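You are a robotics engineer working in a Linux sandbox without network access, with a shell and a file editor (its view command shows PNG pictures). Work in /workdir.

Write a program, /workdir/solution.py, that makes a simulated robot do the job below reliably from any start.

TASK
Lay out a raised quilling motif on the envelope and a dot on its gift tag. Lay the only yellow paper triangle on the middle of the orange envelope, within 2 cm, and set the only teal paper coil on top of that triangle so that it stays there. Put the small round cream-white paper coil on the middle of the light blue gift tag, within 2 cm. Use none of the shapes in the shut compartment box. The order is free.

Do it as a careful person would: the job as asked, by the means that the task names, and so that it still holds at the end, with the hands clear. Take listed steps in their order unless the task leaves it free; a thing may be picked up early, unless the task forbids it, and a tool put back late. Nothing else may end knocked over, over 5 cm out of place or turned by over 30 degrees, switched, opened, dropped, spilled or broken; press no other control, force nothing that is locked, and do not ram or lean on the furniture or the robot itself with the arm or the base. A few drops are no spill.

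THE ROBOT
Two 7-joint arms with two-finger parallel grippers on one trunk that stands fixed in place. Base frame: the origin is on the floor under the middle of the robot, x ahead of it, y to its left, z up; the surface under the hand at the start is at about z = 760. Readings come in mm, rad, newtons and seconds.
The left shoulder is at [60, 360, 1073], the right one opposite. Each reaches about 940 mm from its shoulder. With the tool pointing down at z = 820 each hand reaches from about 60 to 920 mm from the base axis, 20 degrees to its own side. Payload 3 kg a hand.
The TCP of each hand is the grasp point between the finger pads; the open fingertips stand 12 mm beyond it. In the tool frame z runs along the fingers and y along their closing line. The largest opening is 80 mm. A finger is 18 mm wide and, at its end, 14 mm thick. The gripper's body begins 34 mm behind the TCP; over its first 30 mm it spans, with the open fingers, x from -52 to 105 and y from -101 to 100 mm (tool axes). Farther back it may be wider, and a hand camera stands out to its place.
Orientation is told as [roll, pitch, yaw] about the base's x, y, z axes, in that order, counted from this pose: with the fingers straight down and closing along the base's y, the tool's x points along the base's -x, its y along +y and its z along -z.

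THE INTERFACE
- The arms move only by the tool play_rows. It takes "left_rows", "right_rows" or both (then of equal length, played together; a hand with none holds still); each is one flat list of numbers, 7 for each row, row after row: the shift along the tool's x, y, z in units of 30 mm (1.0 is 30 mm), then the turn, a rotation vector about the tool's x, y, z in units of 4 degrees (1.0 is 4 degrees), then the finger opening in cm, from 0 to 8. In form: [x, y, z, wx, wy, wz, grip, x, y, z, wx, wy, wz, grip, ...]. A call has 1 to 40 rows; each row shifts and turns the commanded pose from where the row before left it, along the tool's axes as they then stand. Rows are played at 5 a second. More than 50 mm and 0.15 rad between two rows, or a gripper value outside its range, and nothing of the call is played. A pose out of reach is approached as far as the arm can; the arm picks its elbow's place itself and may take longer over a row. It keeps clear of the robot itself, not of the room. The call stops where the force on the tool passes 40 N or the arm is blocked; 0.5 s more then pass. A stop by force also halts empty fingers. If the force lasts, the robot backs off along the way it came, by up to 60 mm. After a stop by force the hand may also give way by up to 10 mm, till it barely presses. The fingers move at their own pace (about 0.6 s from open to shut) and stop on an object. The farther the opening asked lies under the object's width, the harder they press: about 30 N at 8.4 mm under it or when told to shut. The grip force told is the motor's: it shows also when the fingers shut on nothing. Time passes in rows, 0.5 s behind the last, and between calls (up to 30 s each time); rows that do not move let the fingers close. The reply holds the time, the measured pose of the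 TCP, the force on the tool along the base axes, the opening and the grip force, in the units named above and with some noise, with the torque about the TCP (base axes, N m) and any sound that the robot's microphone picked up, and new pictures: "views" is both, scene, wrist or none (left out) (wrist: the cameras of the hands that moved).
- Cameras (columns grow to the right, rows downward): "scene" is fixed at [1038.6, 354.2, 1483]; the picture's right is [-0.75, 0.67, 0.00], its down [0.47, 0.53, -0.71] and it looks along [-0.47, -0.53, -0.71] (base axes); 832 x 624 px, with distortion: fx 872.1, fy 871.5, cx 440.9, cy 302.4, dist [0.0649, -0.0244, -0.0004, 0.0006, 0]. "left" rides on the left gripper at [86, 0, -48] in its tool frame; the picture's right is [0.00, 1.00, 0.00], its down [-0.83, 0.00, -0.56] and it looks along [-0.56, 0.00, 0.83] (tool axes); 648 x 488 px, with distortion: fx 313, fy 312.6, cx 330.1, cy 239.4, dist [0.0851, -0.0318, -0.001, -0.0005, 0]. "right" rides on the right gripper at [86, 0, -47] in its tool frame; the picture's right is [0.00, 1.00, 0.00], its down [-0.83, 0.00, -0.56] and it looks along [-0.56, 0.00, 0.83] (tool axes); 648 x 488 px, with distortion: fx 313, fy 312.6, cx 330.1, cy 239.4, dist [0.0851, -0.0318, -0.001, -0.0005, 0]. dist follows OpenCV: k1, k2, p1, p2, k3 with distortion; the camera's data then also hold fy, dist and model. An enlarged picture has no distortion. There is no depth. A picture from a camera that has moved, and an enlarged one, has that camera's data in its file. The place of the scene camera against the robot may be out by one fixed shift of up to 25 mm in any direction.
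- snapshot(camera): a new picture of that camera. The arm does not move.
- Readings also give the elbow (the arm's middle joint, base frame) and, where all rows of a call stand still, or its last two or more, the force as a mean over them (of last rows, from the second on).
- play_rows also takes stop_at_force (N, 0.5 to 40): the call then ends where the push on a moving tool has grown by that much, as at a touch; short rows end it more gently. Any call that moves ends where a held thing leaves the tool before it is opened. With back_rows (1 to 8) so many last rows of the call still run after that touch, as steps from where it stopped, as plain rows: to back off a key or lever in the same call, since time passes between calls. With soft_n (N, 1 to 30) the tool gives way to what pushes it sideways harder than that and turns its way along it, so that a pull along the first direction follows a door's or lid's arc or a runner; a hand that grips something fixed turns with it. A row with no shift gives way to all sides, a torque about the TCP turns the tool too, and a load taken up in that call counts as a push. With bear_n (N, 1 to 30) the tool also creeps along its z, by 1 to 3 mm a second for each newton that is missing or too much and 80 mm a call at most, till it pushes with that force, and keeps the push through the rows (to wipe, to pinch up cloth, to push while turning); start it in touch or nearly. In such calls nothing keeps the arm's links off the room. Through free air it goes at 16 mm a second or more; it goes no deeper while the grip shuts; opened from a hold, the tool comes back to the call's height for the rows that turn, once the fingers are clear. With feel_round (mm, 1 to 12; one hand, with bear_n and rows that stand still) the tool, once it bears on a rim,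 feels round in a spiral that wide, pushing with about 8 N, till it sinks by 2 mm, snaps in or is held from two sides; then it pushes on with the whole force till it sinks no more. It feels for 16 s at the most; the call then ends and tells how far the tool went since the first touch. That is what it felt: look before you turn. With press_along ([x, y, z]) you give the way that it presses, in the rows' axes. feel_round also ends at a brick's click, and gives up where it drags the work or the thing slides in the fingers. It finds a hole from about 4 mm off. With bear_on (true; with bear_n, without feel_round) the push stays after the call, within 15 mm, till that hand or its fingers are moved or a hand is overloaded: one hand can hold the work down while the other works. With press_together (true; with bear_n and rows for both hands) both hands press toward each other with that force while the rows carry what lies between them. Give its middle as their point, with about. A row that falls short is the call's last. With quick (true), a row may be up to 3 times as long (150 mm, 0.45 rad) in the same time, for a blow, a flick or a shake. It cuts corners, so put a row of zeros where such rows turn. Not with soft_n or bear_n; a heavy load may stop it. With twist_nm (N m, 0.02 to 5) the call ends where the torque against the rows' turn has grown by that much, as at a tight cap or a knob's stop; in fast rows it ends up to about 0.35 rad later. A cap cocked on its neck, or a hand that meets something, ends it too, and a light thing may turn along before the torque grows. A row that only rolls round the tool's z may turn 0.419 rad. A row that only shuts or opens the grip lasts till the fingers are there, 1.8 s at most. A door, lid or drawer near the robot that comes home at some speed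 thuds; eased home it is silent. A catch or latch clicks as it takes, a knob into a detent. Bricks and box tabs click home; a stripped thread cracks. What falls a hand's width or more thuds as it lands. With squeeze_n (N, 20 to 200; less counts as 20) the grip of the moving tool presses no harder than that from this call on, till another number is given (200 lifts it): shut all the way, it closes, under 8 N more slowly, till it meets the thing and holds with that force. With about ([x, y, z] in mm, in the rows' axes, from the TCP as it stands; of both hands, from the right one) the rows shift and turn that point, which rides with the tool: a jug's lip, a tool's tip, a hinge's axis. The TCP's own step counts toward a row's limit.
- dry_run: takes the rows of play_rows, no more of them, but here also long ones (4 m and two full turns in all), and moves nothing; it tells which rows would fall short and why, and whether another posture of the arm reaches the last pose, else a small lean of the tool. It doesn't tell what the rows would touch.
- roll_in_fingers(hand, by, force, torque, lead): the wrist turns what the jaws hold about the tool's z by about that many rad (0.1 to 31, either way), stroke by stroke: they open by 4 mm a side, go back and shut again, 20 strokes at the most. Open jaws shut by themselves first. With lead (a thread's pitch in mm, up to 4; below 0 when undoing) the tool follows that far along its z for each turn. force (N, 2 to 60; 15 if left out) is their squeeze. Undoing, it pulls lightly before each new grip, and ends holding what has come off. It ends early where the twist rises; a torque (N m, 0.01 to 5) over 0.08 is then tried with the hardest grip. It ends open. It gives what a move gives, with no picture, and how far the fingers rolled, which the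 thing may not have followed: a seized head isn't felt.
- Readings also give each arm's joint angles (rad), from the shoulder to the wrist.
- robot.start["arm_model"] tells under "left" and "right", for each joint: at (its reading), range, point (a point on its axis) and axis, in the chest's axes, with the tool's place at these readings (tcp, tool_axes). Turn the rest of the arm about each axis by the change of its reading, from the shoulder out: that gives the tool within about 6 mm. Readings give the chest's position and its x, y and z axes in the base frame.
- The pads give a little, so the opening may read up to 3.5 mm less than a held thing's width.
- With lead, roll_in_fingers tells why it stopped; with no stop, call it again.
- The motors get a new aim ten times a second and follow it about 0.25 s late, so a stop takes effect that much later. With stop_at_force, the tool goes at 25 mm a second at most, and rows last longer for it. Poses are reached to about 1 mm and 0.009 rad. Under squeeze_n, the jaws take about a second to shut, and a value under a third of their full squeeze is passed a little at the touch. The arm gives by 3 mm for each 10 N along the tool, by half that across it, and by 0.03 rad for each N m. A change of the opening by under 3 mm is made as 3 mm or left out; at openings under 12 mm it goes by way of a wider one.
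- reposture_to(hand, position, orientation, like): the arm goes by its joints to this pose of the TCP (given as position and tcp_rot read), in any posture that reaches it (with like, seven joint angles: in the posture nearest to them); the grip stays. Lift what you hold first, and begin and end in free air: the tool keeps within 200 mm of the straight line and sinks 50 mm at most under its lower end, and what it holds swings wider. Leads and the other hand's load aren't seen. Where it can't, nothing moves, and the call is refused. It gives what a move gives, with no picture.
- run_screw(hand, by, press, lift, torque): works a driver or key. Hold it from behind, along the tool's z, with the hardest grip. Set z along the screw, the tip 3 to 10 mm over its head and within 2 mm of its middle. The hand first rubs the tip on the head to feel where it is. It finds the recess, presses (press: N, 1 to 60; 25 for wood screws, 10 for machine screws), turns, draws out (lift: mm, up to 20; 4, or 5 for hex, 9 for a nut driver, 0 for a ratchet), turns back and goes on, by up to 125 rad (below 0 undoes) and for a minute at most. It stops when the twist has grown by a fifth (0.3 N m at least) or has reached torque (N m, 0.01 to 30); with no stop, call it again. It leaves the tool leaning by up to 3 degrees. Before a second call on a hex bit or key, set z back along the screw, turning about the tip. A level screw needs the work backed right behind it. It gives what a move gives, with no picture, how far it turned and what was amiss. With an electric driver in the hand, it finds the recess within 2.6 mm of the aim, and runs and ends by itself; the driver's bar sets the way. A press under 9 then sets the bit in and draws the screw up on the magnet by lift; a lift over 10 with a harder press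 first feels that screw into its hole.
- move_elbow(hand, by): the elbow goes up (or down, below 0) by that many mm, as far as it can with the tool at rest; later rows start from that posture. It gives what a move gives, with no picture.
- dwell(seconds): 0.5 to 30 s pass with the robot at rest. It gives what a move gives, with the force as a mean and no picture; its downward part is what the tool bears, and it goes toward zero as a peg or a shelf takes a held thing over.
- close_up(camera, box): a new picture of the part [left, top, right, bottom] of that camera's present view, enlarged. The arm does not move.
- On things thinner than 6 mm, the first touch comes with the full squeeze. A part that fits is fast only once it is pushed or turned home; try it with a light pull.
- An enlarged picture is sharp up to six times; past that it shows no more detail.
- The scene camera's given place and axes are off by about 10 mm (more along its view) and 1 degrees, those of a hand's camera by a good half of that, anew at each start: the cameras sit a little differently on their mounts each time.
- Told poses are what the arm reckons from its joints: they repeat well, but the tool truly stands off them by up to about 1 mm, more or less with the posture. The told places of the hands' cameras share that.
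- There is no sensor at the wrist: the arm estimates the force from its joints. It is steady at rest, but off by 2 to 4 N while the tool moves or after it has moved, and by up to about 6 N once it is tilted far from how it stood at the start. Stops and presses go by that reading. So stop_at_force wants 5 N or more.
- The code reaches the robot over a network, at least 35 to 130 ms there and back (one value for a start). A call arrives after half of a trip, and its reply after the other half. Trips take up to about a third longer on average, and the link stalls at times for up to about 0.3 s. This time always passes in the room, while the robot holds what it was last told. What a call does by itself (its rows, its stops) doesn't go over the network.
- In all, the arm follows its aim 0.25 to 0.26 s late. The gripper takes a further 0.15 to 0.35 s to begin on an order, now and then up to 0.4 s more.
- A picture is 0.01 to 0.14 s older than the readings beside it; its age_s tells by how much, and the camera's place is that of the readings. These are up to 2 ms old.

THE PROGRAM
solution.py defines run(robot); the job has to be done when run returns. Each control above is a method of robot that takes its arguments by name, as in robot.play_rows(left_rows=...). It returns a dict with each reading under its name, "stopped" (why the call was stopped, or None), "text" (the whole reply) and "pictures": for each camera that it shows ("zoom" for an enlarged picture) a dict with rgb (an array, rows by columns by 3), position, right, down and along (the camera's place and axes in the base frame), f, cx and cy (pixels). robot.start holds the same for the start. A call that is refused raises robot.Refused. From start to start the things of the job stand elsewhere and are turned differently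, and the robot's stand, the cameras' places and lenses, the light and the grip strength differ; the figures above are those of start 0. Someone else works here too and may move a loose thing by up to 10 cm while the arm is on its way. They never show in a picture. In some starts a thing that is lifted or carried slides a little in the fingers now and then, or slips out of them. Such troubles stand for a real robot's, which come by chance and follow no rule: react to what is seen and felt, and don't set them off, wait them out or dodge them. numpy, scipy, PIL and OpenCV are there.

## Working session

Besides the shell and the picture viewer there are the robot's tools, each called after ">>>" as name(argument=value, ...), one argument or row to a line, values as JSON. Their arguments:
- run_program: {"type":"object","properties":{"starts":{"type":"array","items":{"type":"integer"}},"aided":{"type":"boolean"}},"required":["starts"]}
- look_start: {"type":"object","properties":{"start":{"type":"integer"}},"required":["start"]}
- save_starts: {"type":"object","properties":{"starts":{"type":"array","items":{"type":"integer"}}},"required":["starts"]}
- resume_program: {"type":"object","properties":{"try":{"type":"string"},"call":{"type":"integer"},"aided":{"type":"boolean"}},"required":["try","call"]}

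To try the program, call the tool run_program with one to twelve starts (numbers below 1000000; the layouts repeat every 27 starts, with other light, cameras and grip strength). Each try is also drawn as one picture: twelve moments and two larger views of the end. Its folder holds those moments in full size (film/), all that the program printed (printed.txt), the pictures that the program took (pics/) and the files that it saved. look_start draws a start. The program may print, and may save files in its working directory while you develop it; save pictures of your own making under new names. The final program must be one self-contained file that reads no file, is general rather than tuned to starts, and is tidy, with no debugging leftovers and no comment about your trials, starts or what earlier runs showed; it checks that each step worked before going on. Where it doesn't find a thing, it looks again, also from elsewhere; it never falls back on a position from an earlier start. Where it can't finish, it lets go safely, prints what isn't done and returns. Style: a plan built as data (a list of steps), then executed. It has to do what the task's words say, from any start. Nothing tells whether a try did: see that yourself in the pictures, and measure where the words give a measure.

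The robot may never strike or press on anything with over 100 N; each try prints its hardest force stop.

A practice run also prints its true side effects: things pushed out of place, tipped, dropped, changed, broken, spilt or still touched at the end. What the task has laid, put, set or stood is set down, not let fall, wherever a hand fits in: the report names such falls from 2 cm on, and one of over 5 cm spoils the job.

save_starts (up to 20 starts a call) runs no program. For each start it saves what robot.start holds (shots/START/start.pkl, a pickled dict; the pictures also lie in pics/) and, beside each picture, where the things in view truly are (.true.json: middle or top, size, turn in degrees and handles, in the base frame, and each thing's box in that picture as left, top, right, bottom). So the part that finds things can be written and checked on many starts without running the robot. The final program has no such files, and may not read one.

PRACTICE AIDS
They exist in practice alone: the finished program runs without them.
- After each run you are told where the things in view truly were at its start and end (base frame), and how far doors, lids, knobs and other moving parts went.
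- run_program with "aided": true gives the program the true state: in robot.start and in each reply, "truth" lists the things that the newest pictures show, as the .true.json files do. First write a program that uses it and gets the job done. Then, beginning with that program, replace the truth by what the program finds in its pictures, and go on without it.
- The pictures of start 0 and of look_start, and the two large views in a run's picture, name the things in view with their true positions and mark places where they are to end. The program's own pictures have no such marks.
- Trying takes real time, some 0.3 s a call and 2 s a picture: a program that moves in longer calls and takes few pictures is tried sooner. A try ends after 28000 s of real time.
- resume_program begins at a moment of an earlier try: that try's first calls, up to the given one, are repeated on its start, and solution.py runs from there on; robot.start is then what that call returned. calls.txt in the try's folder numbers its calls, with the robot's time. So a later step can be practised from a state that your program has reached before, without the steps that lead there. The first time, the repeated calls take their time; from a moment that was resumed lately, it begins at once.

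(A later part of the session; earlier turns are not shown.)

```bash
cd /workdir && wc dev/main.py && cat dev/main.py
```

```text
  846  4434 37971 dev/main.py
"""Lays a raised quilling motif on an envelope and a dot on its gift tag.

The hand cameras find everything. Each is first calibrated on the piece that its hand
goes for. A piece is measured from above, pinched lightly, carried low and set down by
touch; then the result is measured, and the step is done anew if it doesn't hold.
Lengths are in mm and angles in rad; places are in the robot's base frame.
"""
from dataclasses import dataclass, replace
from typing import Callable

import cv2
import numpy as np
from scipy import ndimage
from scipy.optimize import least_squares
from scipy.spatial.transform import Rotation

TABLE = 760.0               # height of the table top
TIP = 12.4                  # the fingertips stand this far beyond the TCP
TIP_GAP = 1.1               # they stay this far above what a gripped piece lies on
PAD = (18.0, 14.0)          # width and thickness of a fingertip
PINCH = 3.0                 # the jaws are asked to close this much under a piece's width
CARRY = TABLE + 47          # TCP height for carrying; it clears what lies on the table
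HOVER = TABLE + 52          # TCP height for the last look at a piece
STUDY = TABLE + 75          # TCP height for a close look
LOOKOUT = TABLE + 240       # TCP height for an overview
SHOULDER = (60.0, 360.0)    # of the left arm; the right one is opposite
REACH = (250.0, 795.0)      # of the TCP from its shoulder, seen from above
FOLDED = 380.0              # nearer to its shoulder, a hand meets the table too hard to feel for it
YAW_LIMIT = 1.45
ATTEMPTS = 8                # for one step
ROUNDS = 3                  # through the whole plan

# Places (x, y on the hand's own side, yaw) from which a hand looks over the table.
LOOKOUTS = [(370, 200, 0), (600, 200, 0), (560, 0, 0), (480, 430, 0),
            (640, 120, -1.1), (640, 260, 1.1), (320, 60, 0)]
PARK = (450, 450)


@dataclass(frozen=True)
class Thing:
    """likeness maps (lightness, redness, yellowness) to a score that is high on the thing."""
    name: str
    shape: str
    size: tuple
    height: float
    likeness: Callable


TRIANGLE = Thing('yellow triangle', 'triangle', (13, 18), 5.0,
                 lambda light, red, yellow: yellow - np.abs(red + 0.02))
TEAL = Thing('teal coil', 'coil', (8, 8), 5.0,
             lambda light, red, yellow: -red - 0.7 * np.abs(yellow))
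CREAM = Thing('cream coil', 'coil', (7, 7), 5.0,
              lambda light, red, yellow: light - 1.6 * np.hypot(red + 0.01, yellow - 0.05))
ENVELOPE = Thing('orange envelope', 'sheet', (86, 195), 1.0,
                 lambda light, red, yellow: np.minimum(red, yellow + 0.05) * (yellow < 0.6))
TAG = Thing('light blue tag', 'sheet', (55, 90), 0.3,
            lambda light, red, yellow: (-yellow - 0.5 * red) * (np.abs(red + 0.11) < 0.15))


@dataclass(frozen=True)
class Step:
    """The piece is to lie on the base, at most `within` from its middle."""
    piece: Thing
    base: Thing
    within: float


PLAN = [Step(CREAM, TAG, within=12),
        Step(TRIANGLE, ENVELOPE, within=14),
        Step(TEAL, TRIANGLE, within=2.8)]


class Setback(Exception):
    """Something went wrong that another attempt may mend."""


class NotFound(Setback):
    """A search of the whole table didn't turn a thing up."""


@dataclass
class Sighting:
    """Where a thing is: its middle, the height of its underside and its corner points."""
    xy: np.ndarray
    floor: float
    outline: np.ndarray


@dataclass
class Grip:
    """TCP place and yaw for taking a piece, and the piece's width between the jaws."""
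    xy: np.ndarray
    yaw: float
    width: float


@dataclass
class Load:
    """A held piece: its middle in the tool's x, y, its underside's depth under the TCP, where it lay."""
    piece: Thing
    offset: np.ndarray
    hang: float
    source: np.ndarray


def distance(a, b):
    return float(np.linalg.norm(np.subtract(a[:2], b[:2])))


def heading(yaw):
    return np.array([np.cos(yaw), np.sin(yaw)])


def tool_axes(roll, pitch, yaw):
    return Rotation.from_euler('xyz', [roll, pitch, yaw]).as_matrix() @ np.diag([-1.0, 1.0, -1.0])


# ---------------------------------------------------------------- pictures

def log_colours(rgb):
    """Lightness, redness and yellowness; the last two don't change with exposure or shade."""
    red, green, blue = np.moveaxis(np.log(np.asarray(rgb, np.float32) + 3), -1, 0)
    return np.stack([(red + green + blue) / 3, red - green, green - blue])


def colour_cast(pictures):
    """The bare table's hue in a camera's overviews; all colours are counted from it."""
    _, red, yellow = np.mean([np.median(log_colours(picture['rgb'][40:280]), axis=(1, 2))
                              for picture in pictures], axis=0)
    return np.float32([0, red, yellow])[:, None, None]


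@dataclass
class View:
    """A hand camera's picture with the tool's pose and the camera's mounting error."""
    picture: dict
    tcp: np.ndarray
    axes: np.ndarray
    mount: np.ndarray
    cast: np.ndarray

    @property
    def origin(self):
        return np.asarray(self.picture['position']) + self.axes @ self.mount[:3]

    def project(self, points):
        """Pixels (column, row) at which the points show."""
        camera = self.picture
        turn = Rotation.from_rotvec(self.axes @ self.mount[3:]).as_matrix()
        frame = turn @ np.column_stack([camera['right'], camera['down'], camera['along']])
        local = (np.asarray(points, float) - self.origin) @ frame
        depth = np.maximum(local[..., 2], 1e-3)
        x = np.clip(local[..., 0] / depth, -1.4, 1.4)
        y = np.clip(local[..., 1] / depth, -1.1, 1.1)
        if camera.get('dist') is not None:
            k1, k2, p1, p2, k3 = camera['dist']
            r2 = x * x + y * y
            gain = 1 + r2 * (k1 + r2 * (k2 + r2 * k3))
            x, y = (x * gain + 2 * p1 * x * y + p2 * (r2 + 2 * x * x),
                    y * gain + 2 * p2 * x * y + p1 * (r2 + 2 * y * y))
        return np.stack([camera['cx'] + camera['f'] * x,
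                         camera['cy'] + camera.get('fy', camera['f']) * y], -1)

    def relevel(self, xy, z, new_z):
        """Where the line of sight through (xy, z) is at the height new_z."""
        origin = self.origin
        return origin[:2] + (xy - origin[:2]) * (origin[2] - new_z) / (origin[2] - z)


class Map:
    """A square part of a view, laid flat on the level plane at height z."""

    def __init__(self, view, centre, half, step, z, past_fingers=False):
        count = int(half / step)
        self.step, self.cast = step, view.cast
        self.xy = np.asarray(centre[:2]) + step * np.dstack(np.mgrid[-count:count + 1, -count:count + 1])
        pixels = view.project(np.dstack([self.xy, np.full(self.xy.shape[:2], z)])).astype(np.float32)
        rgb = view.picture['rgb'].astype(np.float32)
        self.rgb = cv2.remap(rgb, pixels, None, cv2.INTER_LINEAR, borderMode=cv2.BORDER_REPLICATE)
        rows, columns = rgb.shape[:2]
        if not past_fingers:
            rows = min(rows, view.project(view.tcp + view.axes @ [PAD[0] / 2 + 4, 0, TIP + 4])[1])
        self.seen = (pixels >= 0).all(-1) & (pixels < [columns - 1, rows - 1]).all(-1)

    def colours(self, blur):
        return log_colours(cv2.GaussianBlur(self.rgb, (0, 0), blur / self.step)) - self.cast

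    def cells(self, xy):
        return np.round((xy - self.xy[0, 0]) / self.step).astype(np.int32)


def without_specks(mask, cells):
    return cv2.morphologyEx(mask.astype(np.uint8), cv2.MORPH_OPEN, np.ones((cells, cells), np.uint8))


def grown(mask, cells):
    return cv2.dilate(mask.astype(np.uint8), np.ones((2 * cells + 1,) * 2, np.uint8)) > 0


def find_spots(view, piece):
    """(cost, xy) of the spots in a wide view that have the piece's colour and size."""
    flat = Map(view, view.tcp, 1.6 * (view.origin[2] - TABLE), 1.0, TABLE + piece.height / 2)
    colours = flat.colours(0.9)
    backdrop = piece.likeness(*(log_colours(cv2.medianBlur(flat.rgb.astype(np.uint8), 35)) - flat.cast))
    score = piece.likeness(*colours) - np.maximum(backdrop, 0)
    labels, _ = ndimage.label((score > 0.16) & flat.seen)
    spots = []
    for label, box in enumerate(ndimage.find_objects(labels), 1):
        blob = labels[box] == label
        peak = score[box][blob].max()
        core = blob & (score[box] > 0.45 * peak)
        if peak < 0.22 or not 12 <= core.sum() <= 500:
            continue
        points = flat.xy[box][core]
        size = 4 * np.sqrt(np.maximum(np.linalg.eigvalsh(np.cov(points.T)), 0.01))
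        misfit = np.abs(np.log(size / np.add(piece.size, [0, 1])))
        if misfit[0] > 0.55 or misfit[1] > 0.65:
            continue
        around = np.s_[max(box[0].start - 18, 0):box[0].stop + 18, max(box[1].start - 18, 0):box[1].stop + 18]
        ring = flat.seen[around] & ~grown(labels[around] == label, 4)
        ground = colours[(slice(None), *around)][:, ring]
        if ground.size == 0:
            continue
        unrest = np.percentile(np.abs(ground - np.median(ground, axis=1, keepdims=True)), 70, axis=1)
        cost = 2 * misfit.sum() + 4 * unrest.sum() + 3 * max(0.4 - peak, 0)
        if piece is CREAM:
            _, red, yellow = np.median(colours[(slice(None), *box)][:, core], axis=1)
            if yellow < -0.08:
                continue
            cost += 10 * np.hypot(red + 0.01, yellow - 0.05)
        spots.append((cost, points.mean(0)))
    return spots


def find_sheets(view, sheet):
    """(cost, Sighting, is it wholly in view) of the patches in a wide view that may be the sheet.

    The light's hue varies over the table, so the patches are cut out at several levels.
    """
    flat = Map(view, view.tcp, 1.6 * (view.origin[2] - TABLE), 1.5, TABLE + sheet.height)
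    score = sheet.likeness(*flat.colours(1.2))
    border = ~ndimage.binary_erosion(flat.seen, iterations=3)
    found = []
    for level in np.arange(0.06, 0.3, 0.03):
        labels, _ = ndimage.label(without_specks((score > level) & flat.seen, 5))
        areas = np.bincount(labels.ravel()) * flat.step ** 2
        for label in 1 + np.flatnonzero(np.abs(areas[1:] / np.prod(sheet.size) - 0.8) < 0.65):
            patch = labels == label
            ring = grown(patch, 6) & ~grown(patch, 2) & flat.seen
            if not ring.any() or np.median(score[patch]) - np.median(score[ring]) < 0.13:
                continue
            rectangle = cv2.minAreaRect(flat.xy[patch].astype(np.float32))
            size = np.sort(rectangle[1]) + flat.step
            misfit, fill = np.abs(np.log(size / sheet.size)).max(), areas[label] / size.prod()
            whole = not (patch & border).any()
            if not whole or (misfit < 0.22 and fill > 0.75):
                sighting = Sighting(np.array(rectangle[0]), TABLE, cv2.boxPoints(rectangle))
                found.append((misfit + 1 - fill + (0 if whole else 1), sighting, whole))
    found.sort(key=lambda entry: entry[0])
    return [entry for index, entry in enumerate(found)
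            if all(distance(entry[1].xy, better[1].xy) > sheet.size[0] for better in found[:index])]


def rough_places(view, thing):
    """(cost, xy) of whatever may be the thing in a wide view, the likeliest first."""
    if thing.shape == 'sheet':
        places = [(cost, sighting.xy) for cost, sighting, _ in find_sheets(view, thing)]
    else:
        places = find_spots(view, thing)
    return sorted(places, key=lambda place: place[0])


def measure_coil(view, coil, near, half, floor, least_score):
    """Finds the point that the edges of the coil's turns run round."""
    flat = Map(view, near, half, 0.12, floor + coil.height, past_fingers=True)
    light = flat.colours(0.09)[0]
    slope = (cv2.Sobel(light, cv2.CV_32F, 0, 1) + 1j * cv2.Sobel(light, cv2.CV_32F, 1, 0)) / (8 * flat.step)
    edges = slope ** 2 / ((np.abs(slope) + 1e-6) * (np.abs(slope) + 0.15)) * flat.seen
    radius = coil.size[0] / 2
    count = int((radius + 0.3) / flat.step)
    arm = np.tensordot([1, 1j], np.mgrid[-count:count + 1, -count:count + 1] * flat.step, 1)
    disc = (np.abs(arm) > 0.7) & (np.abs(arm) < radius + 0.3)
    rings = disc * np.exp(2j * np.angle(arm)) / disc.sum()
    score = sum(cv2.filter2D(np.float32(part(edges)), -1, np.float32(part(rings)))
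                for part in (np.real, np.imag))
    light, red, yellow = flat.colours(1.2)
    if coil is CREAM:
        score *= (np.abs(red) < 0.13) & (np.abs(yellow - 0.1) < 0.19)
    else:
        score *= coil.likeness(light, red, yellow) > 0.3
    best = np.unravel_index(np.argmax(score), score.shape)
    if score[best] < least_score:
        return None
    rim = radius * heading(np.linspace(0, 2 * np.pi, 72, endpoint=False)).T
    return Sighting(flat.xy[best], floor, flat.xy[best] + rim)


def measure_footprint(view, piece, near, half, floor):
    """The footprint is what the silhouette covers at the piece's foot and at its top alike."""
    inside = True
    for z in (floor, floor + piece.height):
        flat = Map(view, near, half, 0.15, z, past_fingers=True)
        score = piece.likeness(*flat.colours(0.25))
        mask = without_specks((score > 0.22 + max(np.median(score), 0)) & flat.seen, 3)
        labels, count = ndimage.label(grown(mask, 5))
        if count == 0:
            return None
        mask &= labels == 1 + np.argmax(np.bincount(labels[mask > 0])[1:])
        hull = cv2.fillConvexPoly(np.zeros_like(mask), cv2.convexHull(cv2.findNonZero(mask)), 1)
        inside = inside & (hull > 0)
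    points = flat.xy[inside]
    if not 0.42 < len(points) * flat.step ** 2 / np.prod(piece.size) < 1.1:
        return None
    outline = cv2.convexHull(points.astype(np.float32))[:, 0]
    widths = np.ptp(outline @ heading(np.radians(np.arange(0, 180, 3))), axis=0)
    if np.abs(np.log([widths.min() / piece.size[0], widths.max() / piece.size[1]])).max() > 0.33:
        return None
    return Sighting(points.mean(0), floor, outline)


def examine(view, piece, near, half, least_score=0.45):
    """Measures a loose piece in an enlarged view, at the height of what it lies on."""
    ground = Map(view, near, 18, 0.5, TABLE, past_fingers=True)
    on_envelope = np.mean(ENVELOPE.likeness(*ground.colours(0.5)) > 0.15) > 0.3
    floor = TABLE + ENVELOPE.height * on_envelope
    if piece.shape == 'triangle':
        return measure_footprint(view, piece, near, half, floor)
    coil = measure_coil(view, piece, near, half, floor, least_score)
    triangle = coil and measure_footprint(view, TRIANGLE, coil.xy, 24, floor)
    if triangle:
        raised = view.relevel(coil.xy, floor + piece.height, floor + TRIANGLE.height + piece.height)
        if cv2.pointPolygonTest(triangle.outline, tuple(map(float, raised)), True) > -0.3:
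            return Sighting(raised, floor + TRIANGLE.height, coil.outline + raised - coil.xy)
    return coil


def free_room(view, piece, found):
    """A Map round the piece and, for its cells, the distance to the nearest other object."""
    flat = Map(view, found.xy, 48, 0.5, found.floor + 2)
< truncated lines 343-522 >
...expected):
        """Creeps to a contact that is expected at that TCP height; returns its height."""
        height = self.creep(expected - 4)
        if height is None:
            raise Setback(f'the {self.side} hand felt nothing under it')
        return height

    def view(self, picture):
        return View(picture, self.position, self.axes, self.mount, self.cast)

    def look(self):
        self.last_view = self.view(self.robot.snapshot(camera=self.side)['pictures'][self.side])
        return self.last_view

    def look_at(self, point, half):
        """An enlarged view that reaches `half` mm to each side of the point."""
        lens = replace(self.last_view, mount=self.mount)
        point = lens.tcp + lens.axes @ self.axes.T @ (np.asarray(point) - self.position)
        size = np.array(lens.picture['rgb'].shape[1::-1])
        reach = max(lens.picture['f'] * half / np.linalg.norm(point - lens.origin), size[0] / 12)
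        reach = np.minimum(reach * size / size[0], size / 2)
        middle = np.clip(lens.project(point), reach, size - reach)
        box = [int(edge) for edge in (*(middle - reach), *(middle + reach))]
        return self.view(self.robot.close_up(camera=self.side, box=box)['pictures']['zoom'])


# ---------------------------------------------------------------- the job

class Job:
    def __init__(self, robot):
        self.hands = [Hand(robot, 'left'), Hand(robot, 'right')]
        self.places = {}        # where each thing was last seen or let go
        self.laid = set()       # pieces whose last move ended in setting them down
        self.undone = {step: 'it was not begun' for step in PLAN}

    def use(self, hand):
        """Makes room for the hand."""
        for other in self.hands:
            if other is not hand:
                other.park()
        return hand

    def hand_for(self, *places):
        """The hand that reaches the first place and, as far as it can, the others too."""
        def effort(hand):
            return (max(hand.shortfall(places[0]) - 4, 0),
                    max(max(hand.shortfall(place) - 10, 0) for place in places),
                    sum(distance(place, hand.shoulder) for place in places))
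        return min(self.hands, key=effort)

    # Finding things

    def overview(self, hand, x, y, yaw):
        self.use(hand).travel((x, y * hand.sign), LOOKOUT, yaw * hand.sign)
        return hand.look()

    def survey(self):
        """Notes roughly where the things of the plan are."""
        views = []
        for hand in self.hands:
            overviews = [self.overview(hand, *lookout) for lookout in LOOKOUTS[:2]]
            hand.cast = colour_cast([view.picture for view in overviews])
            views += [replace(view, cast=hand.cast) for view in overviews]
        for thing in {thing for step in PLAN for thing in (step.piece, step.base)}:
            places = [place for view in views for place in rough_places(view, thing)]
            if places:
                self.places[thing] = min(places, key=lambda place: place[0])[1]

    def leads(self, thing, partner):
        """Yields (place, yaw to look from): the last known place, then what a search turns up."""
        last = self.places.get(thing)
        hands = self.hands
        if last is not None:
            yield last, 0.0
            hand = self.hand_for(last, *partner)
            self.use(hand).travel(last + [20, 0], TABLE + 170)
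            for _, place in rough_places(hand.look(), thing)[:2]:
                yield place, 0.0
            hands = sorted(hands, key=lambda other: other is not hand)
        for lookouts in (LOOKOUTS[:3], LOOKOUTS[3:]):
            for hand in hands:
                for x, y, yaw in lookouts:
                    for _, place in rough_places(self.overview(hand, x, y, yaw), thing)[:2]:
                        yield place, yaw * hand.sign
        if last is not None:
            yield from ((last, yaw) for yaw in (-1.3, 1.3))

    def locate(self, thing, goal=None):
        """Returns the hand that has looked and what it measured; `goal` guides the choice of hand."""
        partner = [] if goal is None else [goal]
        tried = []
        for place, yaw in self.leads(thing, partner):
            if sum(distance(place, other) < 12 and abs(yaw - other_yaw) < 0.5 for other, other_yaw in tried) > 1:
                continue
            tried.append((place, yaw))
            hand = self.hand_for(place, *partner)
            if hand.shortfall(place) > 60:
                continue
            study = self.study_sheet if thing.shape == 'sheet' else self.study_piece
            found = study(self.use(hand), thing, place, yaw)
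            if found:
                self.places[thing] = found.xy
                return hand, found
        self.places.pop(thing, None)
        raise NotFound(f'the {thing.name} is nowhere to be seen')

    def study_sheet(self, hand, sheet, place, yaw):
        for _ in range(2):
            hand.travel(place - 30 * heading(yaw), TABLE + 170, yaw)
            found = [entry for entry in find_sheets(hand.look(), sheet) if distance(entry[1].xy, place) < 160]
            if not found:
                return None
            _, sighting, whole = min(found, key=lambda entry: entry[0])
            if whole:
                return sighting
            place = sighting.xy
        return None

    def study_piece(self, hand, piece, place, yaw):
        hand.travel(place + 35 * heading(yaw), STUDY, yaw)
        half = 30 if hand.calibrated else 42
        found = examine(hand.look_at([*place, TABLE + piece.height], half), piece, place, half)
        if found and not hand.calibrated:
            return self.calibrate(hand, piece, found)
        return found

    def calibrate(self, hand, piece, found):
        """Views the piece from several poses to learn how the camera sits on the hand."""
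        poses = [((35, 0), STUDY, 0), ((0, 0), HOVER, 0.9), ((0, 0), HOVER, 0), ((0, 0), HOVER, -0.9),
                 ((0, 35), STUDY + 50, 0), ((35, 0), STUDY, 0)]
        views, points = [], []
        for offset, z, yaw in poses:
            hand.travel(found.xy + offset, z, yaw)
            view = hand.look_at([*found.xy, found.floor + piece.height], 34)
            seen = examine(view, piece, found.xy, 34, least_score=0.27)
            if seen is None:
                return None
            views.append(view)
            points.append([*view.relevel(seen.xy, seen.floor + piece.height, found.floor + piece.height),
                           found.floor + piece.height])
        mount, xy, disagreement = fit_mount(views, points)
        if disagreement > 0.9:
            return None
        hand.mount, hand.calibrated = mount, True
        return examine(replace(view, mount=mount), piece, xy, 24)

    # Moving things

    def pick(self, hand, piece, found, failed_yaws):
        """Takes the piece up to carrying height."""
        hand.travel(found.xy + [20, 0], STUDY)
        yaw, shift = choose_grip(hand.look(), piece, found, failed_yaws)
        grip = grip_at(found, yaw, shift)
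        hand.set_jaws(jaw_gap(grip.width))
        hand.travel(grip.xy, HOVER, yaw)
        seen = examine(hand.look_at([*found.xy, found.floor + piece.height], 24), piece, found.xy, 24, 0.27)
        if seen is None or distance(seen.xy, found.xy) > 3:
            raise Setback(f'the {piece.name} is no longer where it was')
        grip = grip_at(seen, yaw, shift)
        if hand.shortfall(grip.xy) > 8:
            raise Setback(f'the {piece.name} is out of reach')
        failed_yaws.append(yaw)
        self.laid.discard(piece)
        contact = seen.floor + hand.tip
        hand.move(grip.xy, contact + piece.height + 3, yaw, step=6)
        if seen.floor < TABLE + TRIANGLE.height and distance(grip.xy, hand.shoulder) > FOLDED:
            height = hand.touch_down(contact)
        else:
            height = hand.creep(contact + TIP_GAP + 0.3)
        if height is not None:
            if height > contact + 3:
                raise Setback(f'a finger came down on something by the {piece.name}')
            hand.tip = height - seen.floor
            hand.move(grip.xy, height + TIP_GAP, step=2)
        hand.set_jaws(grip.width - PINCH)
        if not hand.holds() or hand.width > grip.width + 2.5:
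            hand.set_jaws(jaw_gap(grip.width))
            raise Setback(f'the fingers did not close on the {piece.name}')
        failed_yaws.pop()
        offset = [(seen.xy - hand.position[:2]) @ hand.axes[:2, 0], (seen.xy - grip.xy) @ hand.axes[:2, 1]]
        hand.load = Load(piece, np.array(offset), hand.position[2] - seen.floor, seen.xy)
        hand.rise()

    def let_go(self, hand):
        """Opens on a piece that has been set down, and lifts the fingers off it."""
        piece, hand.load = hand.load.piece, None
        hand.set_jaws(jaw_gap(hand.width))
        self.laid.add(piece)
        hand.rise()

    def set_on_level(self, hand, xy, floor):
        """Carries the held piece to xy and sets it down on the table or a sheet."""
        load = hand.load
        place = hand.reachable(xy - tool_axes(0, 0, 0)[:2, :2] @ load.offset)
        hand.rise()
        hand.move(place, CARRY, 0.0, step=15)
        hand.move(place, floor + load.hang + 6.5, step=6)
        if hand.touch_down(floor + load.hang) > floor + load.hang + 4:
            raise Setback(f'something lies where the {load.piece.name} is to go')
        self.let_go(hand)

    def set_on_piece(self, hand, base, target):
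        """Comes down beside the base, slides over it and centres the held coil by sight."""
        load, top = hand.load, target.floor + base.height
        beside = hand.reachable(target.xy + [0, 22 * hand.sign])
        hand.move(beside, CARRY, 0.0, step=15)
        seen = examine(hand.look_at([*target.xy, top], 28), base, target.xy, 28)
        if seen is None or distance(seen.xy, target.xy) > 6:
            raise Setback(f'the {base.name} is no longer where it was')
        over = top + load.hang + 5
        hand.move(beside, over, step=6)
        held = self.held_place(hand, hand.position[2] - load.hang)
        offset = hand.axes[:2, :2] @ load.offset if held is None else held - hand.position[:2]
        for _ in range(4):
            hand.move(seen.xy - offset, over, step=6)
            hand.touch_down(top + load.hang)
            held = self.held_place(hand, top)
            if held is None or distance(held, seen.xy) < 1.5:
                return self.let_go(hand)
            offset = held - hand.position[:2]
            hand.move(z=over, step=3)
        raise Setback(f'the {load.piece.name} could not be centred')

    def held_place(self, hand, floor):
        """Middle of the held piece, given the height of its underside; None if it can't be made out."""
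        piece = hand.load.piece
        view = hand.look_at([*hand.position[:2], floor + piece.height / 2], 24)
        seen = measure_footprint(view, piece, hand.position, 20, floor)
        return seen and seen.xy

    def put_back(self, hand):
        """Sets the held piece down where it lay or, failing that, under the hand."""
        load = hand.load
        try:
            self.set_on_level(hand, load.source, TABLE)
        except Setback:
            if hand.load:
                hand.creep(TABLE + load.hang)
                self.let_go(hand)

    def carry_out(self, step, failed_yaws):
        """Moves the step's piece onto its base."""
        hand, found = self.locate(step.piece, self.places.get(step.base))
        _, target = self.locate(step.base, found.xy)
        try:
            self.pick(self.use(hand), step.piece, found, failed_yaws)
            if hand.shortfall(target.xy) > (step.within - 3 if step.base.shape == 'sheet' else 8):
                inwards = (hand.shoulder - target.xy) / distance(hand.shoulder, target.xy)
                self.set_on_level(hand, hand.reachable(target.xy) + 30 * inwards, TABLE)
            elif step.base.shape == 'sheet':
                self.set_on_level(hand, target.xy, target.floor + step.base.height)
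            else:
                self.set_on_piece(hand, step.base, target)
        finally:
            if hand.load:
                self.put_back(hand)
            self.places[step.piece] = hand.position[:2]

    # Running the plan

    def fault(self, step):
        """What is still wrong with the step's result, or None."""
        if step.piece not in self.laid:
            return 'it has not been set down there'
        _, found = self.locate(step.piece, self.places.get(step.base))
        _, base = self.locate(step.base, found.xy)
        off = distance(found.xy, base.xy)
        if off > step.within or found.floor < base.floor + step.base.height - 2:
            return f'the {step.piece.name} lies {off:.0f} mm from the middle of the {step.base.name}'
        return None

    def perform(self, step):
        """Works on the step until its result is seen to hold; returns whether it held at once."""
        failed_yaws = []
        for attempt in range(ATTEMPTS + 1):
            try:
                fault = self.fault(step)
                if fault is None:
                    self.undone.pop(step, None)
                    return attempt == 0
                self.undone[step] = fault
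                if step.piece in self.laid:
                    print(f'Checked: {fault}.')
                if attempt < ATTEMPTS:
                    self.carry_out(step, failed_yaws)
            except Setback as setback:
                print(f'Setback: {setback}.')
                self.undone[step] = str(setback)
                if isinstance(setback, NotFound):
                    break
        return False

    def execute(self):
        """Goes through the plan until, in one pass, every step is found to hold."""
        for _ in range(ROUNDS):
            settled = True
            for step in PLAN:
                if any(earlier.piece is step.base for earlier in self.undone):
                    self.undone[step] = f'the {step.base.name} is not in its place'
                else:
                    settled &= self.perform(step)
            if settled:
                return

    def withdraw(self):
        """Leaves both hands empty and clear of the table."""
        for hand in self.hands:
            try:
                if hand.load:
                    self.put_back(hand)
                hand.park()
            except (Setback, hand.robot.Refused) as trouble:
                print(f'The {hand.side} hand could not be parked: {trouble}.')


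def run(robot):
    job = Job(robot)
    try:
        job.survey()
        job.execute()
    except (Setback, robot.Refused) as trouble:
        print(f'Had to stop: {trouble}.')
    job.withdraw()
    for step, reason in job.undone.items():
        print(f'Not done: {step.piece.name} on the {step.base.name}, as {reason}.')
    if not job.undone:
        print('Done: the motif is on the envelope and the dot is on the tag.')
```

```bash
cd /workdir && cat dev/shim.py dev/sum.py dev/runpics.py dev/tile.py; ls runs | tail -30
```

```text
# ---- dev shim
import functools, traceback
_LOG = open('log.txt', 'w'); _T = {'T': None}; _N = ['tri', 'env', 'teal', 'cream', 'tag']
np.set_printoptions(precision=1, suppress=True, linewidth=200)
def _log(*a): print(*a, file=_LOG, flush=True)
def _s(v):
    if isinstance(v, Thing): return v.name
    if isinstance(v, Hand): return v.side
    if isinstance(v, Sighting): return f'S({v.xy},{v.floor})'
    if isinstance(v, View): return 'view'
    if isinstance(v, Step): return v.piece.name
    if isinstance(v, Job): return ''
    if isinstance(v, (tuple, list)): return '[' + ' '.join(_s(x) for x in v) + ']'
    if isinstance(v, float): return f'{v:.2f}'
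    return str(v)
class _Robot:
    def __init__(s, r): s.r = r; s.start = r.start; s.Refused = r.Refused; s.n = 0; s.pics = 0; s.note(r.start)
    def note(s, o):
        T = o.get('truth')
        if T:
            for n, a, b in zip(_N, _T['T'] or T, T):
                if _T['T'] is None: _log('   truth', n, b['centre'], b['yaw'])
                elif np.linalg.norm(np.subtract(a['centre'], b['centre'])) > 1.5 or abs(a['tilt'] - b['tilt']) > 3:
                    _log('      *', n, a['centre'], '->', b['centre'], 'yaw', b['yaw'], 'tilt', b['tilt'])
            _T['T'] = T[:5]
    def __getattr__(s, name):
        def call(**k):
            o = getattr(s.r, name)(**k); s.n += 1
            side = k.get('camera') or ('left' if 'left_rows' in k else 'right')
            if 'camera' in k: _log(f'    #{s.n} {name} {side}')
            else: _log(f'    #{s.n} {side}', np.array(o[side + '_position']), 'yaw %.2f' % o[side + '_tcp_rot'][2], 'w', o[side + '_gripper_width'], o[side + '_gripper_force'], 'F', np.array(o[side + '_ft_force']), str(o['stopped'] or '')[:75].replace('the force on the tool','F'), 't', o['t'])
            s.note(o); return o
        return call
def _wrap(f):
    @functools.wraps(f)
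    def g(*a, **k):
        try: r = f(*a, **k)
        except Exception as e:
            _log(f.__name__, _s(a), 'RAISED', repr(e)); raise
        _log(f.__name__, _s(a), '=>', _s(r)); return r
    return g
for _n in ('examine', 'choose_grip', 'fit_mount', 'rough_places'): globals()[_n] = _wrap(globals()[_n])
for _n in ('locate', 'pick', 'held_place', 'fault', 'carry_out'): setattr(Job, _n, _wrap(getattr(Job, _n)))
_run = run
def run(robot):
    r = _Robot(robot)
    try: _run(r)
    finally: print('calls', r.n); _LOG.flush()
import sys,glob,re,numpy as np
for d in sorted(glob.glob(f'/workdir/runs/{sys.argv[1]}_start*'),key=lambda s:int(s.split('start')[1])):
    try: L=open(d+'/log.txt').read().splitlines()
    except: print(d,'nolog'); continue
    fits=[re.findall(r'([\d.]+)\]$',l)[0] for l in L if l.startswith('fit_mount') and '=>' in l]
    held=[l.split('=>')[1].strip() for l in L if l.startswith('held_place') and '=>' in l]
    pics=sum('close_up' in l or 'snapshot' in l for l in L)
    print(d.split('/')[-1],'fits',fits,'held',len(held),held.count('None'),'pics',pics,'examNone',sum(l.startswith('examine') and l.endswith('None') for l in L),'grips',[l.split('=>')[1].strip() for l in L if l.startswith('choose_grip') and '=>' in l])
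import json,glob,cv2,numpy as np,pickle,importlib,sys
import main as M
np.set_printoptions(precision=2,suppress=True,linewidth=200)
CAM={'left':np.array([86,0,-48.]),'right':np.array([86,0,-47.])}
_s=pickle.load(open('/workdir/shots/0/start.pkl','rb'))
def _rel(side):
    p=_s['pictures'][side]; A=M.tool_axes(*_s[side+'_tcp_rot'])
    return A.T@(p['position']-np.array(_s[side+'_position'])),A.T@np.column_stack([p['right'],p['down'],p['along']])
REL=_rel('left')
def loadpic(f,cast=None,mount=np.zeros(6)):
    j=json.load(open(f[:-4]+'.json')); pic={k:(np.array(v) if isinstance(v,list) else v) for k,v in j.items()}
    pic['rgb']=cv2.imread(f)[:,:,::-1].copy()
    A=np.column_stack([pic['right'],pic['down'],pic['along']])@REL[1].T
    return M.View(pic,pic['position']-A@REL[0],A,mount,M.colour_cast([pic]) if cast is None else cast)

def runviews(run):
    fs=sorted(glob.glob(f'/workdir/runs/{run}/pics/*.png')); fs=[f for f in fs if '/000_' not in f]
    cast={s:M.colour_cast([loadpic(f).picture for f in [f for f in fs if f.endswith(s+'.png')][:2]]) for s in('left','right')}
    return fs,cast
def truth0(run):
    import re
    return {m[0]:np.array(eval(m[1])) for m in re.findall(r'truth (\w+) (\[.*\])',open(f'/workdir/runs/{run}/log.txt').read())}
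import sys,cv2,numpy as np,os
out=sys.argv[1]; n=int(sys.argv[2]); sc=float(sys.argv[3]); ims=[]
for f in sys.argv[4:]:
    im=cv2.imread(f); im=cv2.resize(im,(int(648*sc),int(488*sc)),interpolation=cv2.INTER_AREA)
    cv2.putText(im,os.path.basename(f)[:-4],(4,16),0,0.5,(0,0,255),1); ims.append(im)
while len(ims)%n: ims.append(ims[0]*0)
cv2.imwrite(out,np.vstack([np.hstack(ims[i:i+n]) for i in range(0,len(ims),n)]))
003_start0
004_start0
005_start0
006_start1
006_start2
006_start4
006_start5
006_start7
006_start8
007_start5
008_start1
008_start10
008_start11
008_start12
008_start13
008_start5
008_start7
008_start9
009_start0
009_start1
009_start5
010_start0
011_start1
011_start12
011_start2
011_start4
011_start5
011_start7
012_start4
```

```bash
cd /workdir && sed -n 340,525p dev/main.py
```

```text
    flat = Map(view, found.xy, 48, 0.5, found.floor + 2)
    light, red, yellow = colours = flat.colours(0.6)
    on_sheet = np.maximum(ENVELOPE.likeness(*colours), TAG.likeness(*colours)) > 0.12
    neutral = np.hypot(red, yellow) < 0.14
    shade = light - np.median(light[flat.seen]) if flat.seen.any() else light
    on_table = neutral & (shade < 0.35) & (shade > -0.8)
    own = np.vstack([view.relevel(found.outline, z, found.floor + 2)
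                     for z in (found.floor, found.floor + piece.height)])
    own = cv2.fillConvexPoly(np.zeros(light.shape, np.uint8), cv2.convexHull(flat.cells(own)[:, ::-1].copy()), 1)
    clutter = without_specks(flat.seen & ~on_sheet & ~on_table & ~grown(own, 3), 4)
    return flat, np.minimum(cv2.distanceTransform(1 - clutter, cv2.DIST_L2, 3) * flat.step, 9.0)


def grip_at(found, yaw, shift):
    """The grip across the piece at that yaw, `shift` ahead of its middle."""
    ahead, across = heading(yaw), heading(yaw + np.pi / 2)
    extent = (found.outline - found.xy) @ across
    return Grip(found.xy + shift * ahead + (extent.max() + extent.min()) / 2 * across, yaw, np.ptp(extent))


def jaw_gap(width):
    return width + 12


def choose_grip(view, piece, found, failed_yaws):
    """(yaw, shift) of a grip that the piece can't turn out of, with room for the fingers."""
    flat, room = free_room(view, piece, found)
    options = []
    for yaw in np.linspace(-YAW_LIMIT, YAW_LIMIT, 59):
        if grip_at(found, yaw, 0).width > min(grip_at(found, yaw + turn, 0).width
                                              for turn in np.linspace(-0.2, 0.2, 9)) + 0.06:
            continue
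        for shift in (0, -3, 3, -5.5, 5.5):
            grip = grip_at(found, yaw, shift)
            side = np.linspace(grip.width / 2 + 1, jaw_gap(grip.width) / 2 + PAD[1], 20)
            ahead, across = np.meshgrid(np.linspace(-PAD[0] / 2, PAD[0] / 2, 19), np.r_[side, -side])
            under = grip.xy + np.outer(ahead, heading(yaw)) + np.outer(across, heading(yaw + np.pi / 2))
            clearance = room[tuple(np.clip(flat.cells(under), 0, len(room) - 1).T)]
            merit = clearance.min() - 20 * np.mean(clearance == 0) - 0.8 * abs(yaw) - 0.6 * abs(shift)
            merit -= 4 * sum(abs(yaw - failed) < 0.35 for failed in failed_yaws)
            options.append((merit, yaw, shift))
    if not options:
        raise Setback(f'the {piece.name} offers no sound grip')
    return max(options)[1:]


def fit_mount(views, points):
    """The mounting error (shift, turn) under which all views put a piece at the same place.

    Also returns that place and the largest disagreement that is left.
    """
    pixels = [view.project(point) for view, point in zip(views, points)]
    height = points[0][2]

    def misses(guess):
        place = np.append(guess[6:], height)
        return np.concatenate([(replace(view, mount=guess[:6]).project(place) - pixel)
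                               * np.linalg.norm(place - view.origin) / view.picture['f']
                               for view, pixel in zip(views, pixels)])

    spread = np.array([6, 6, 6, 0.012, 0.012, 0.012])
    fit = least_squares(lambda guess: np.append(misses(guess) / 0.2, guess[:6] / spread),
                        np.append(views[0].mount, points[0][:2]), x_scale=np.append(spread, [6, 6]))
    return fit.x[:6], fit.x[6:], np.abs(misses(fit.x)).max()


# ---------------------------------------------------------------- a hand

class Hand:
    """One arm with its gripper and camera. The tool always points straight down."""

    def __init__(self, robot, side):
        self.robot, self.side = robot, side
        self.sign = 1 if side == 'left' else -1
        self.shoulder = np.array(SHOULDER) * [1, self.sign]
        self.reading = robot.start
        self.aim, self.aim_axes = self.position, self.axes
        self.opening = 80.0
        self.load = None
        self.mount = np.zeros(6)
        self.calibrated = False
        self.cast = None
        self.last_view = None
        self.tip = TIP

    @property
    def position(self):
        return np.array(self.reading[f'{self.side}_position'], float)

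    @property
    def axes(self):
        return tool_axes(*self.reading[f'{self.side}_tcp_rot'])

    @property
    def width(self):
        return self.reading[f'{self.side}_gripper_width']

    def reachable(self, xy):
        """The place nearest to xy that the TCP reaches."""
        arm = np.asarray(xy[:2], float) - self.shoulder
        length = np.linalg.norm(arm)
        return self.shoulder + arm * np.clip(length, *REACH) / length

    def shortfall(self, xy):
        return distance(xy, self.reachable(xy))

    def holds(self):
        return self.width > self.opening + 0.7

    def play(self, target, axes, step, rest, **options):
        """Plays a straight move and `rest` still rows; returns why it was stopped, or None."""
        shift = target - self.aim
        turn = Rotation.from_matrix(self.aim_axes.T @ axes).as_rotvec()
        count = int(max(np.linalg.norm(shift) / step, np.linalg.norm(turn) / 0.1)) + 1
        rows = []
        for index in range(count):
            frame = self.aim_axes @ Rotation.from_rotvec(turn * index / count).as_matrix()
            rows.append([*(frame.T @ shift / count / 30), *(np.degrees(turn / count) / 4), self.opening / 10])
        rows += [[0] * 6 + [self.opening / 10]] * rest
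        stopped = None
        while rows and not stopped:
            batch, rows = rows[:40], rows[40:]
            self.reading = self.robot.play_rows(**{f'{self.side}_rows': np.ravel(batch).tolist()},
                                                views='none', **options)
            stopped = self.reading['stopped']
        error = self.position - target
        if stopped or np.linalg.norm(error) > 1.3:
            self.aim, self.aim_axes = self.position, self.axes
        else:
            self.aim, self.aim_axes = target + error / 2, axes
        if self.load and not self.holds():
            piece, self.load = self.load.piece, None
            raise Setback(f'the {piece.name} slipped out of the fingers')
        return stopped

    def move(self, xy=None, z=None, yaw=None, step=30.0):
        """Goes in a straight line, and makes sure that it arrives."""
        target = np.array([*(self.aim[:2] if xy is None else xy[:2]), self.aim[2] if z is None else z])
        axes = self.aim_axes if yaw is None else tool_axes(0, 0, yaw)
        for _ in range(3):
            stopped = self.play(target, axes, step, rest=2)
            if stopped:
                raise Setback(f'the {self.side} hand was stopped: {stopped}')
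            askew = Rotation.from_matrix(self.axes.T @ axes).magnitude()
            if np.linalg.norm(self.position - target) < 1.5 and askew < 0.03:
                return
        if np.linalg.norm(self.position - target) > 4 or askew > 0.06:
            raise Setback(f'the {self.side} hand does not reach {np.round(target)}')

    def rise(self, z=CARRY):
        if self.position[2] < z - 2:
            self.move(z=z, step=8)

    def travel(self, xy, z, yaw=0.0):
        self.rise()
        self.move(self.reachable(xy), z, yaw)

    def park(self):
        place = np.array(PARK) * [1, self.sign]
        if distance(self.position, place) > 10:
            self.rise(STUDY)
            self.move(place, LOOKOUT, 0.0)

    def set_jaws(self, opening):
        self.opening = float(np.clip(opening, 0, 80))
        self.play(self.aim, self.aim_axes, 1, rest=3, squeeze_n=20)

    def creep(self, lowest):
        """Goes slowly down to that TCP height; returns the height of a contact on the way, or None.

        The force reading is coarse, so a stop far above `lowest` has to repeat to count.
        """
        before = np.inf
        while self.play(np.append(self.aim[:2], lowest), self.aim_axes, 0.5, rest=1, stop_at_force=5):
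            height = self.position[2]
            if height < lowest + 5.2 or height > before - 0.7:
                return height
            before = height
        return None

    def touch_down(self, expected):
        """Creeps to a contact that is expected at that TCP height; returns its height."""
        height = self.creep(expected - 4)
        if height is None:
            raise Setback(f'the {self.side} hand felt nothing under it')
        return height
```

```bash
cd /workdir && cat dev/main.py dev/shim.py > solution.py && python3 -c "import ast;ast.parse(open('solution.py').read())" && echo ok
```

```text
ok
```

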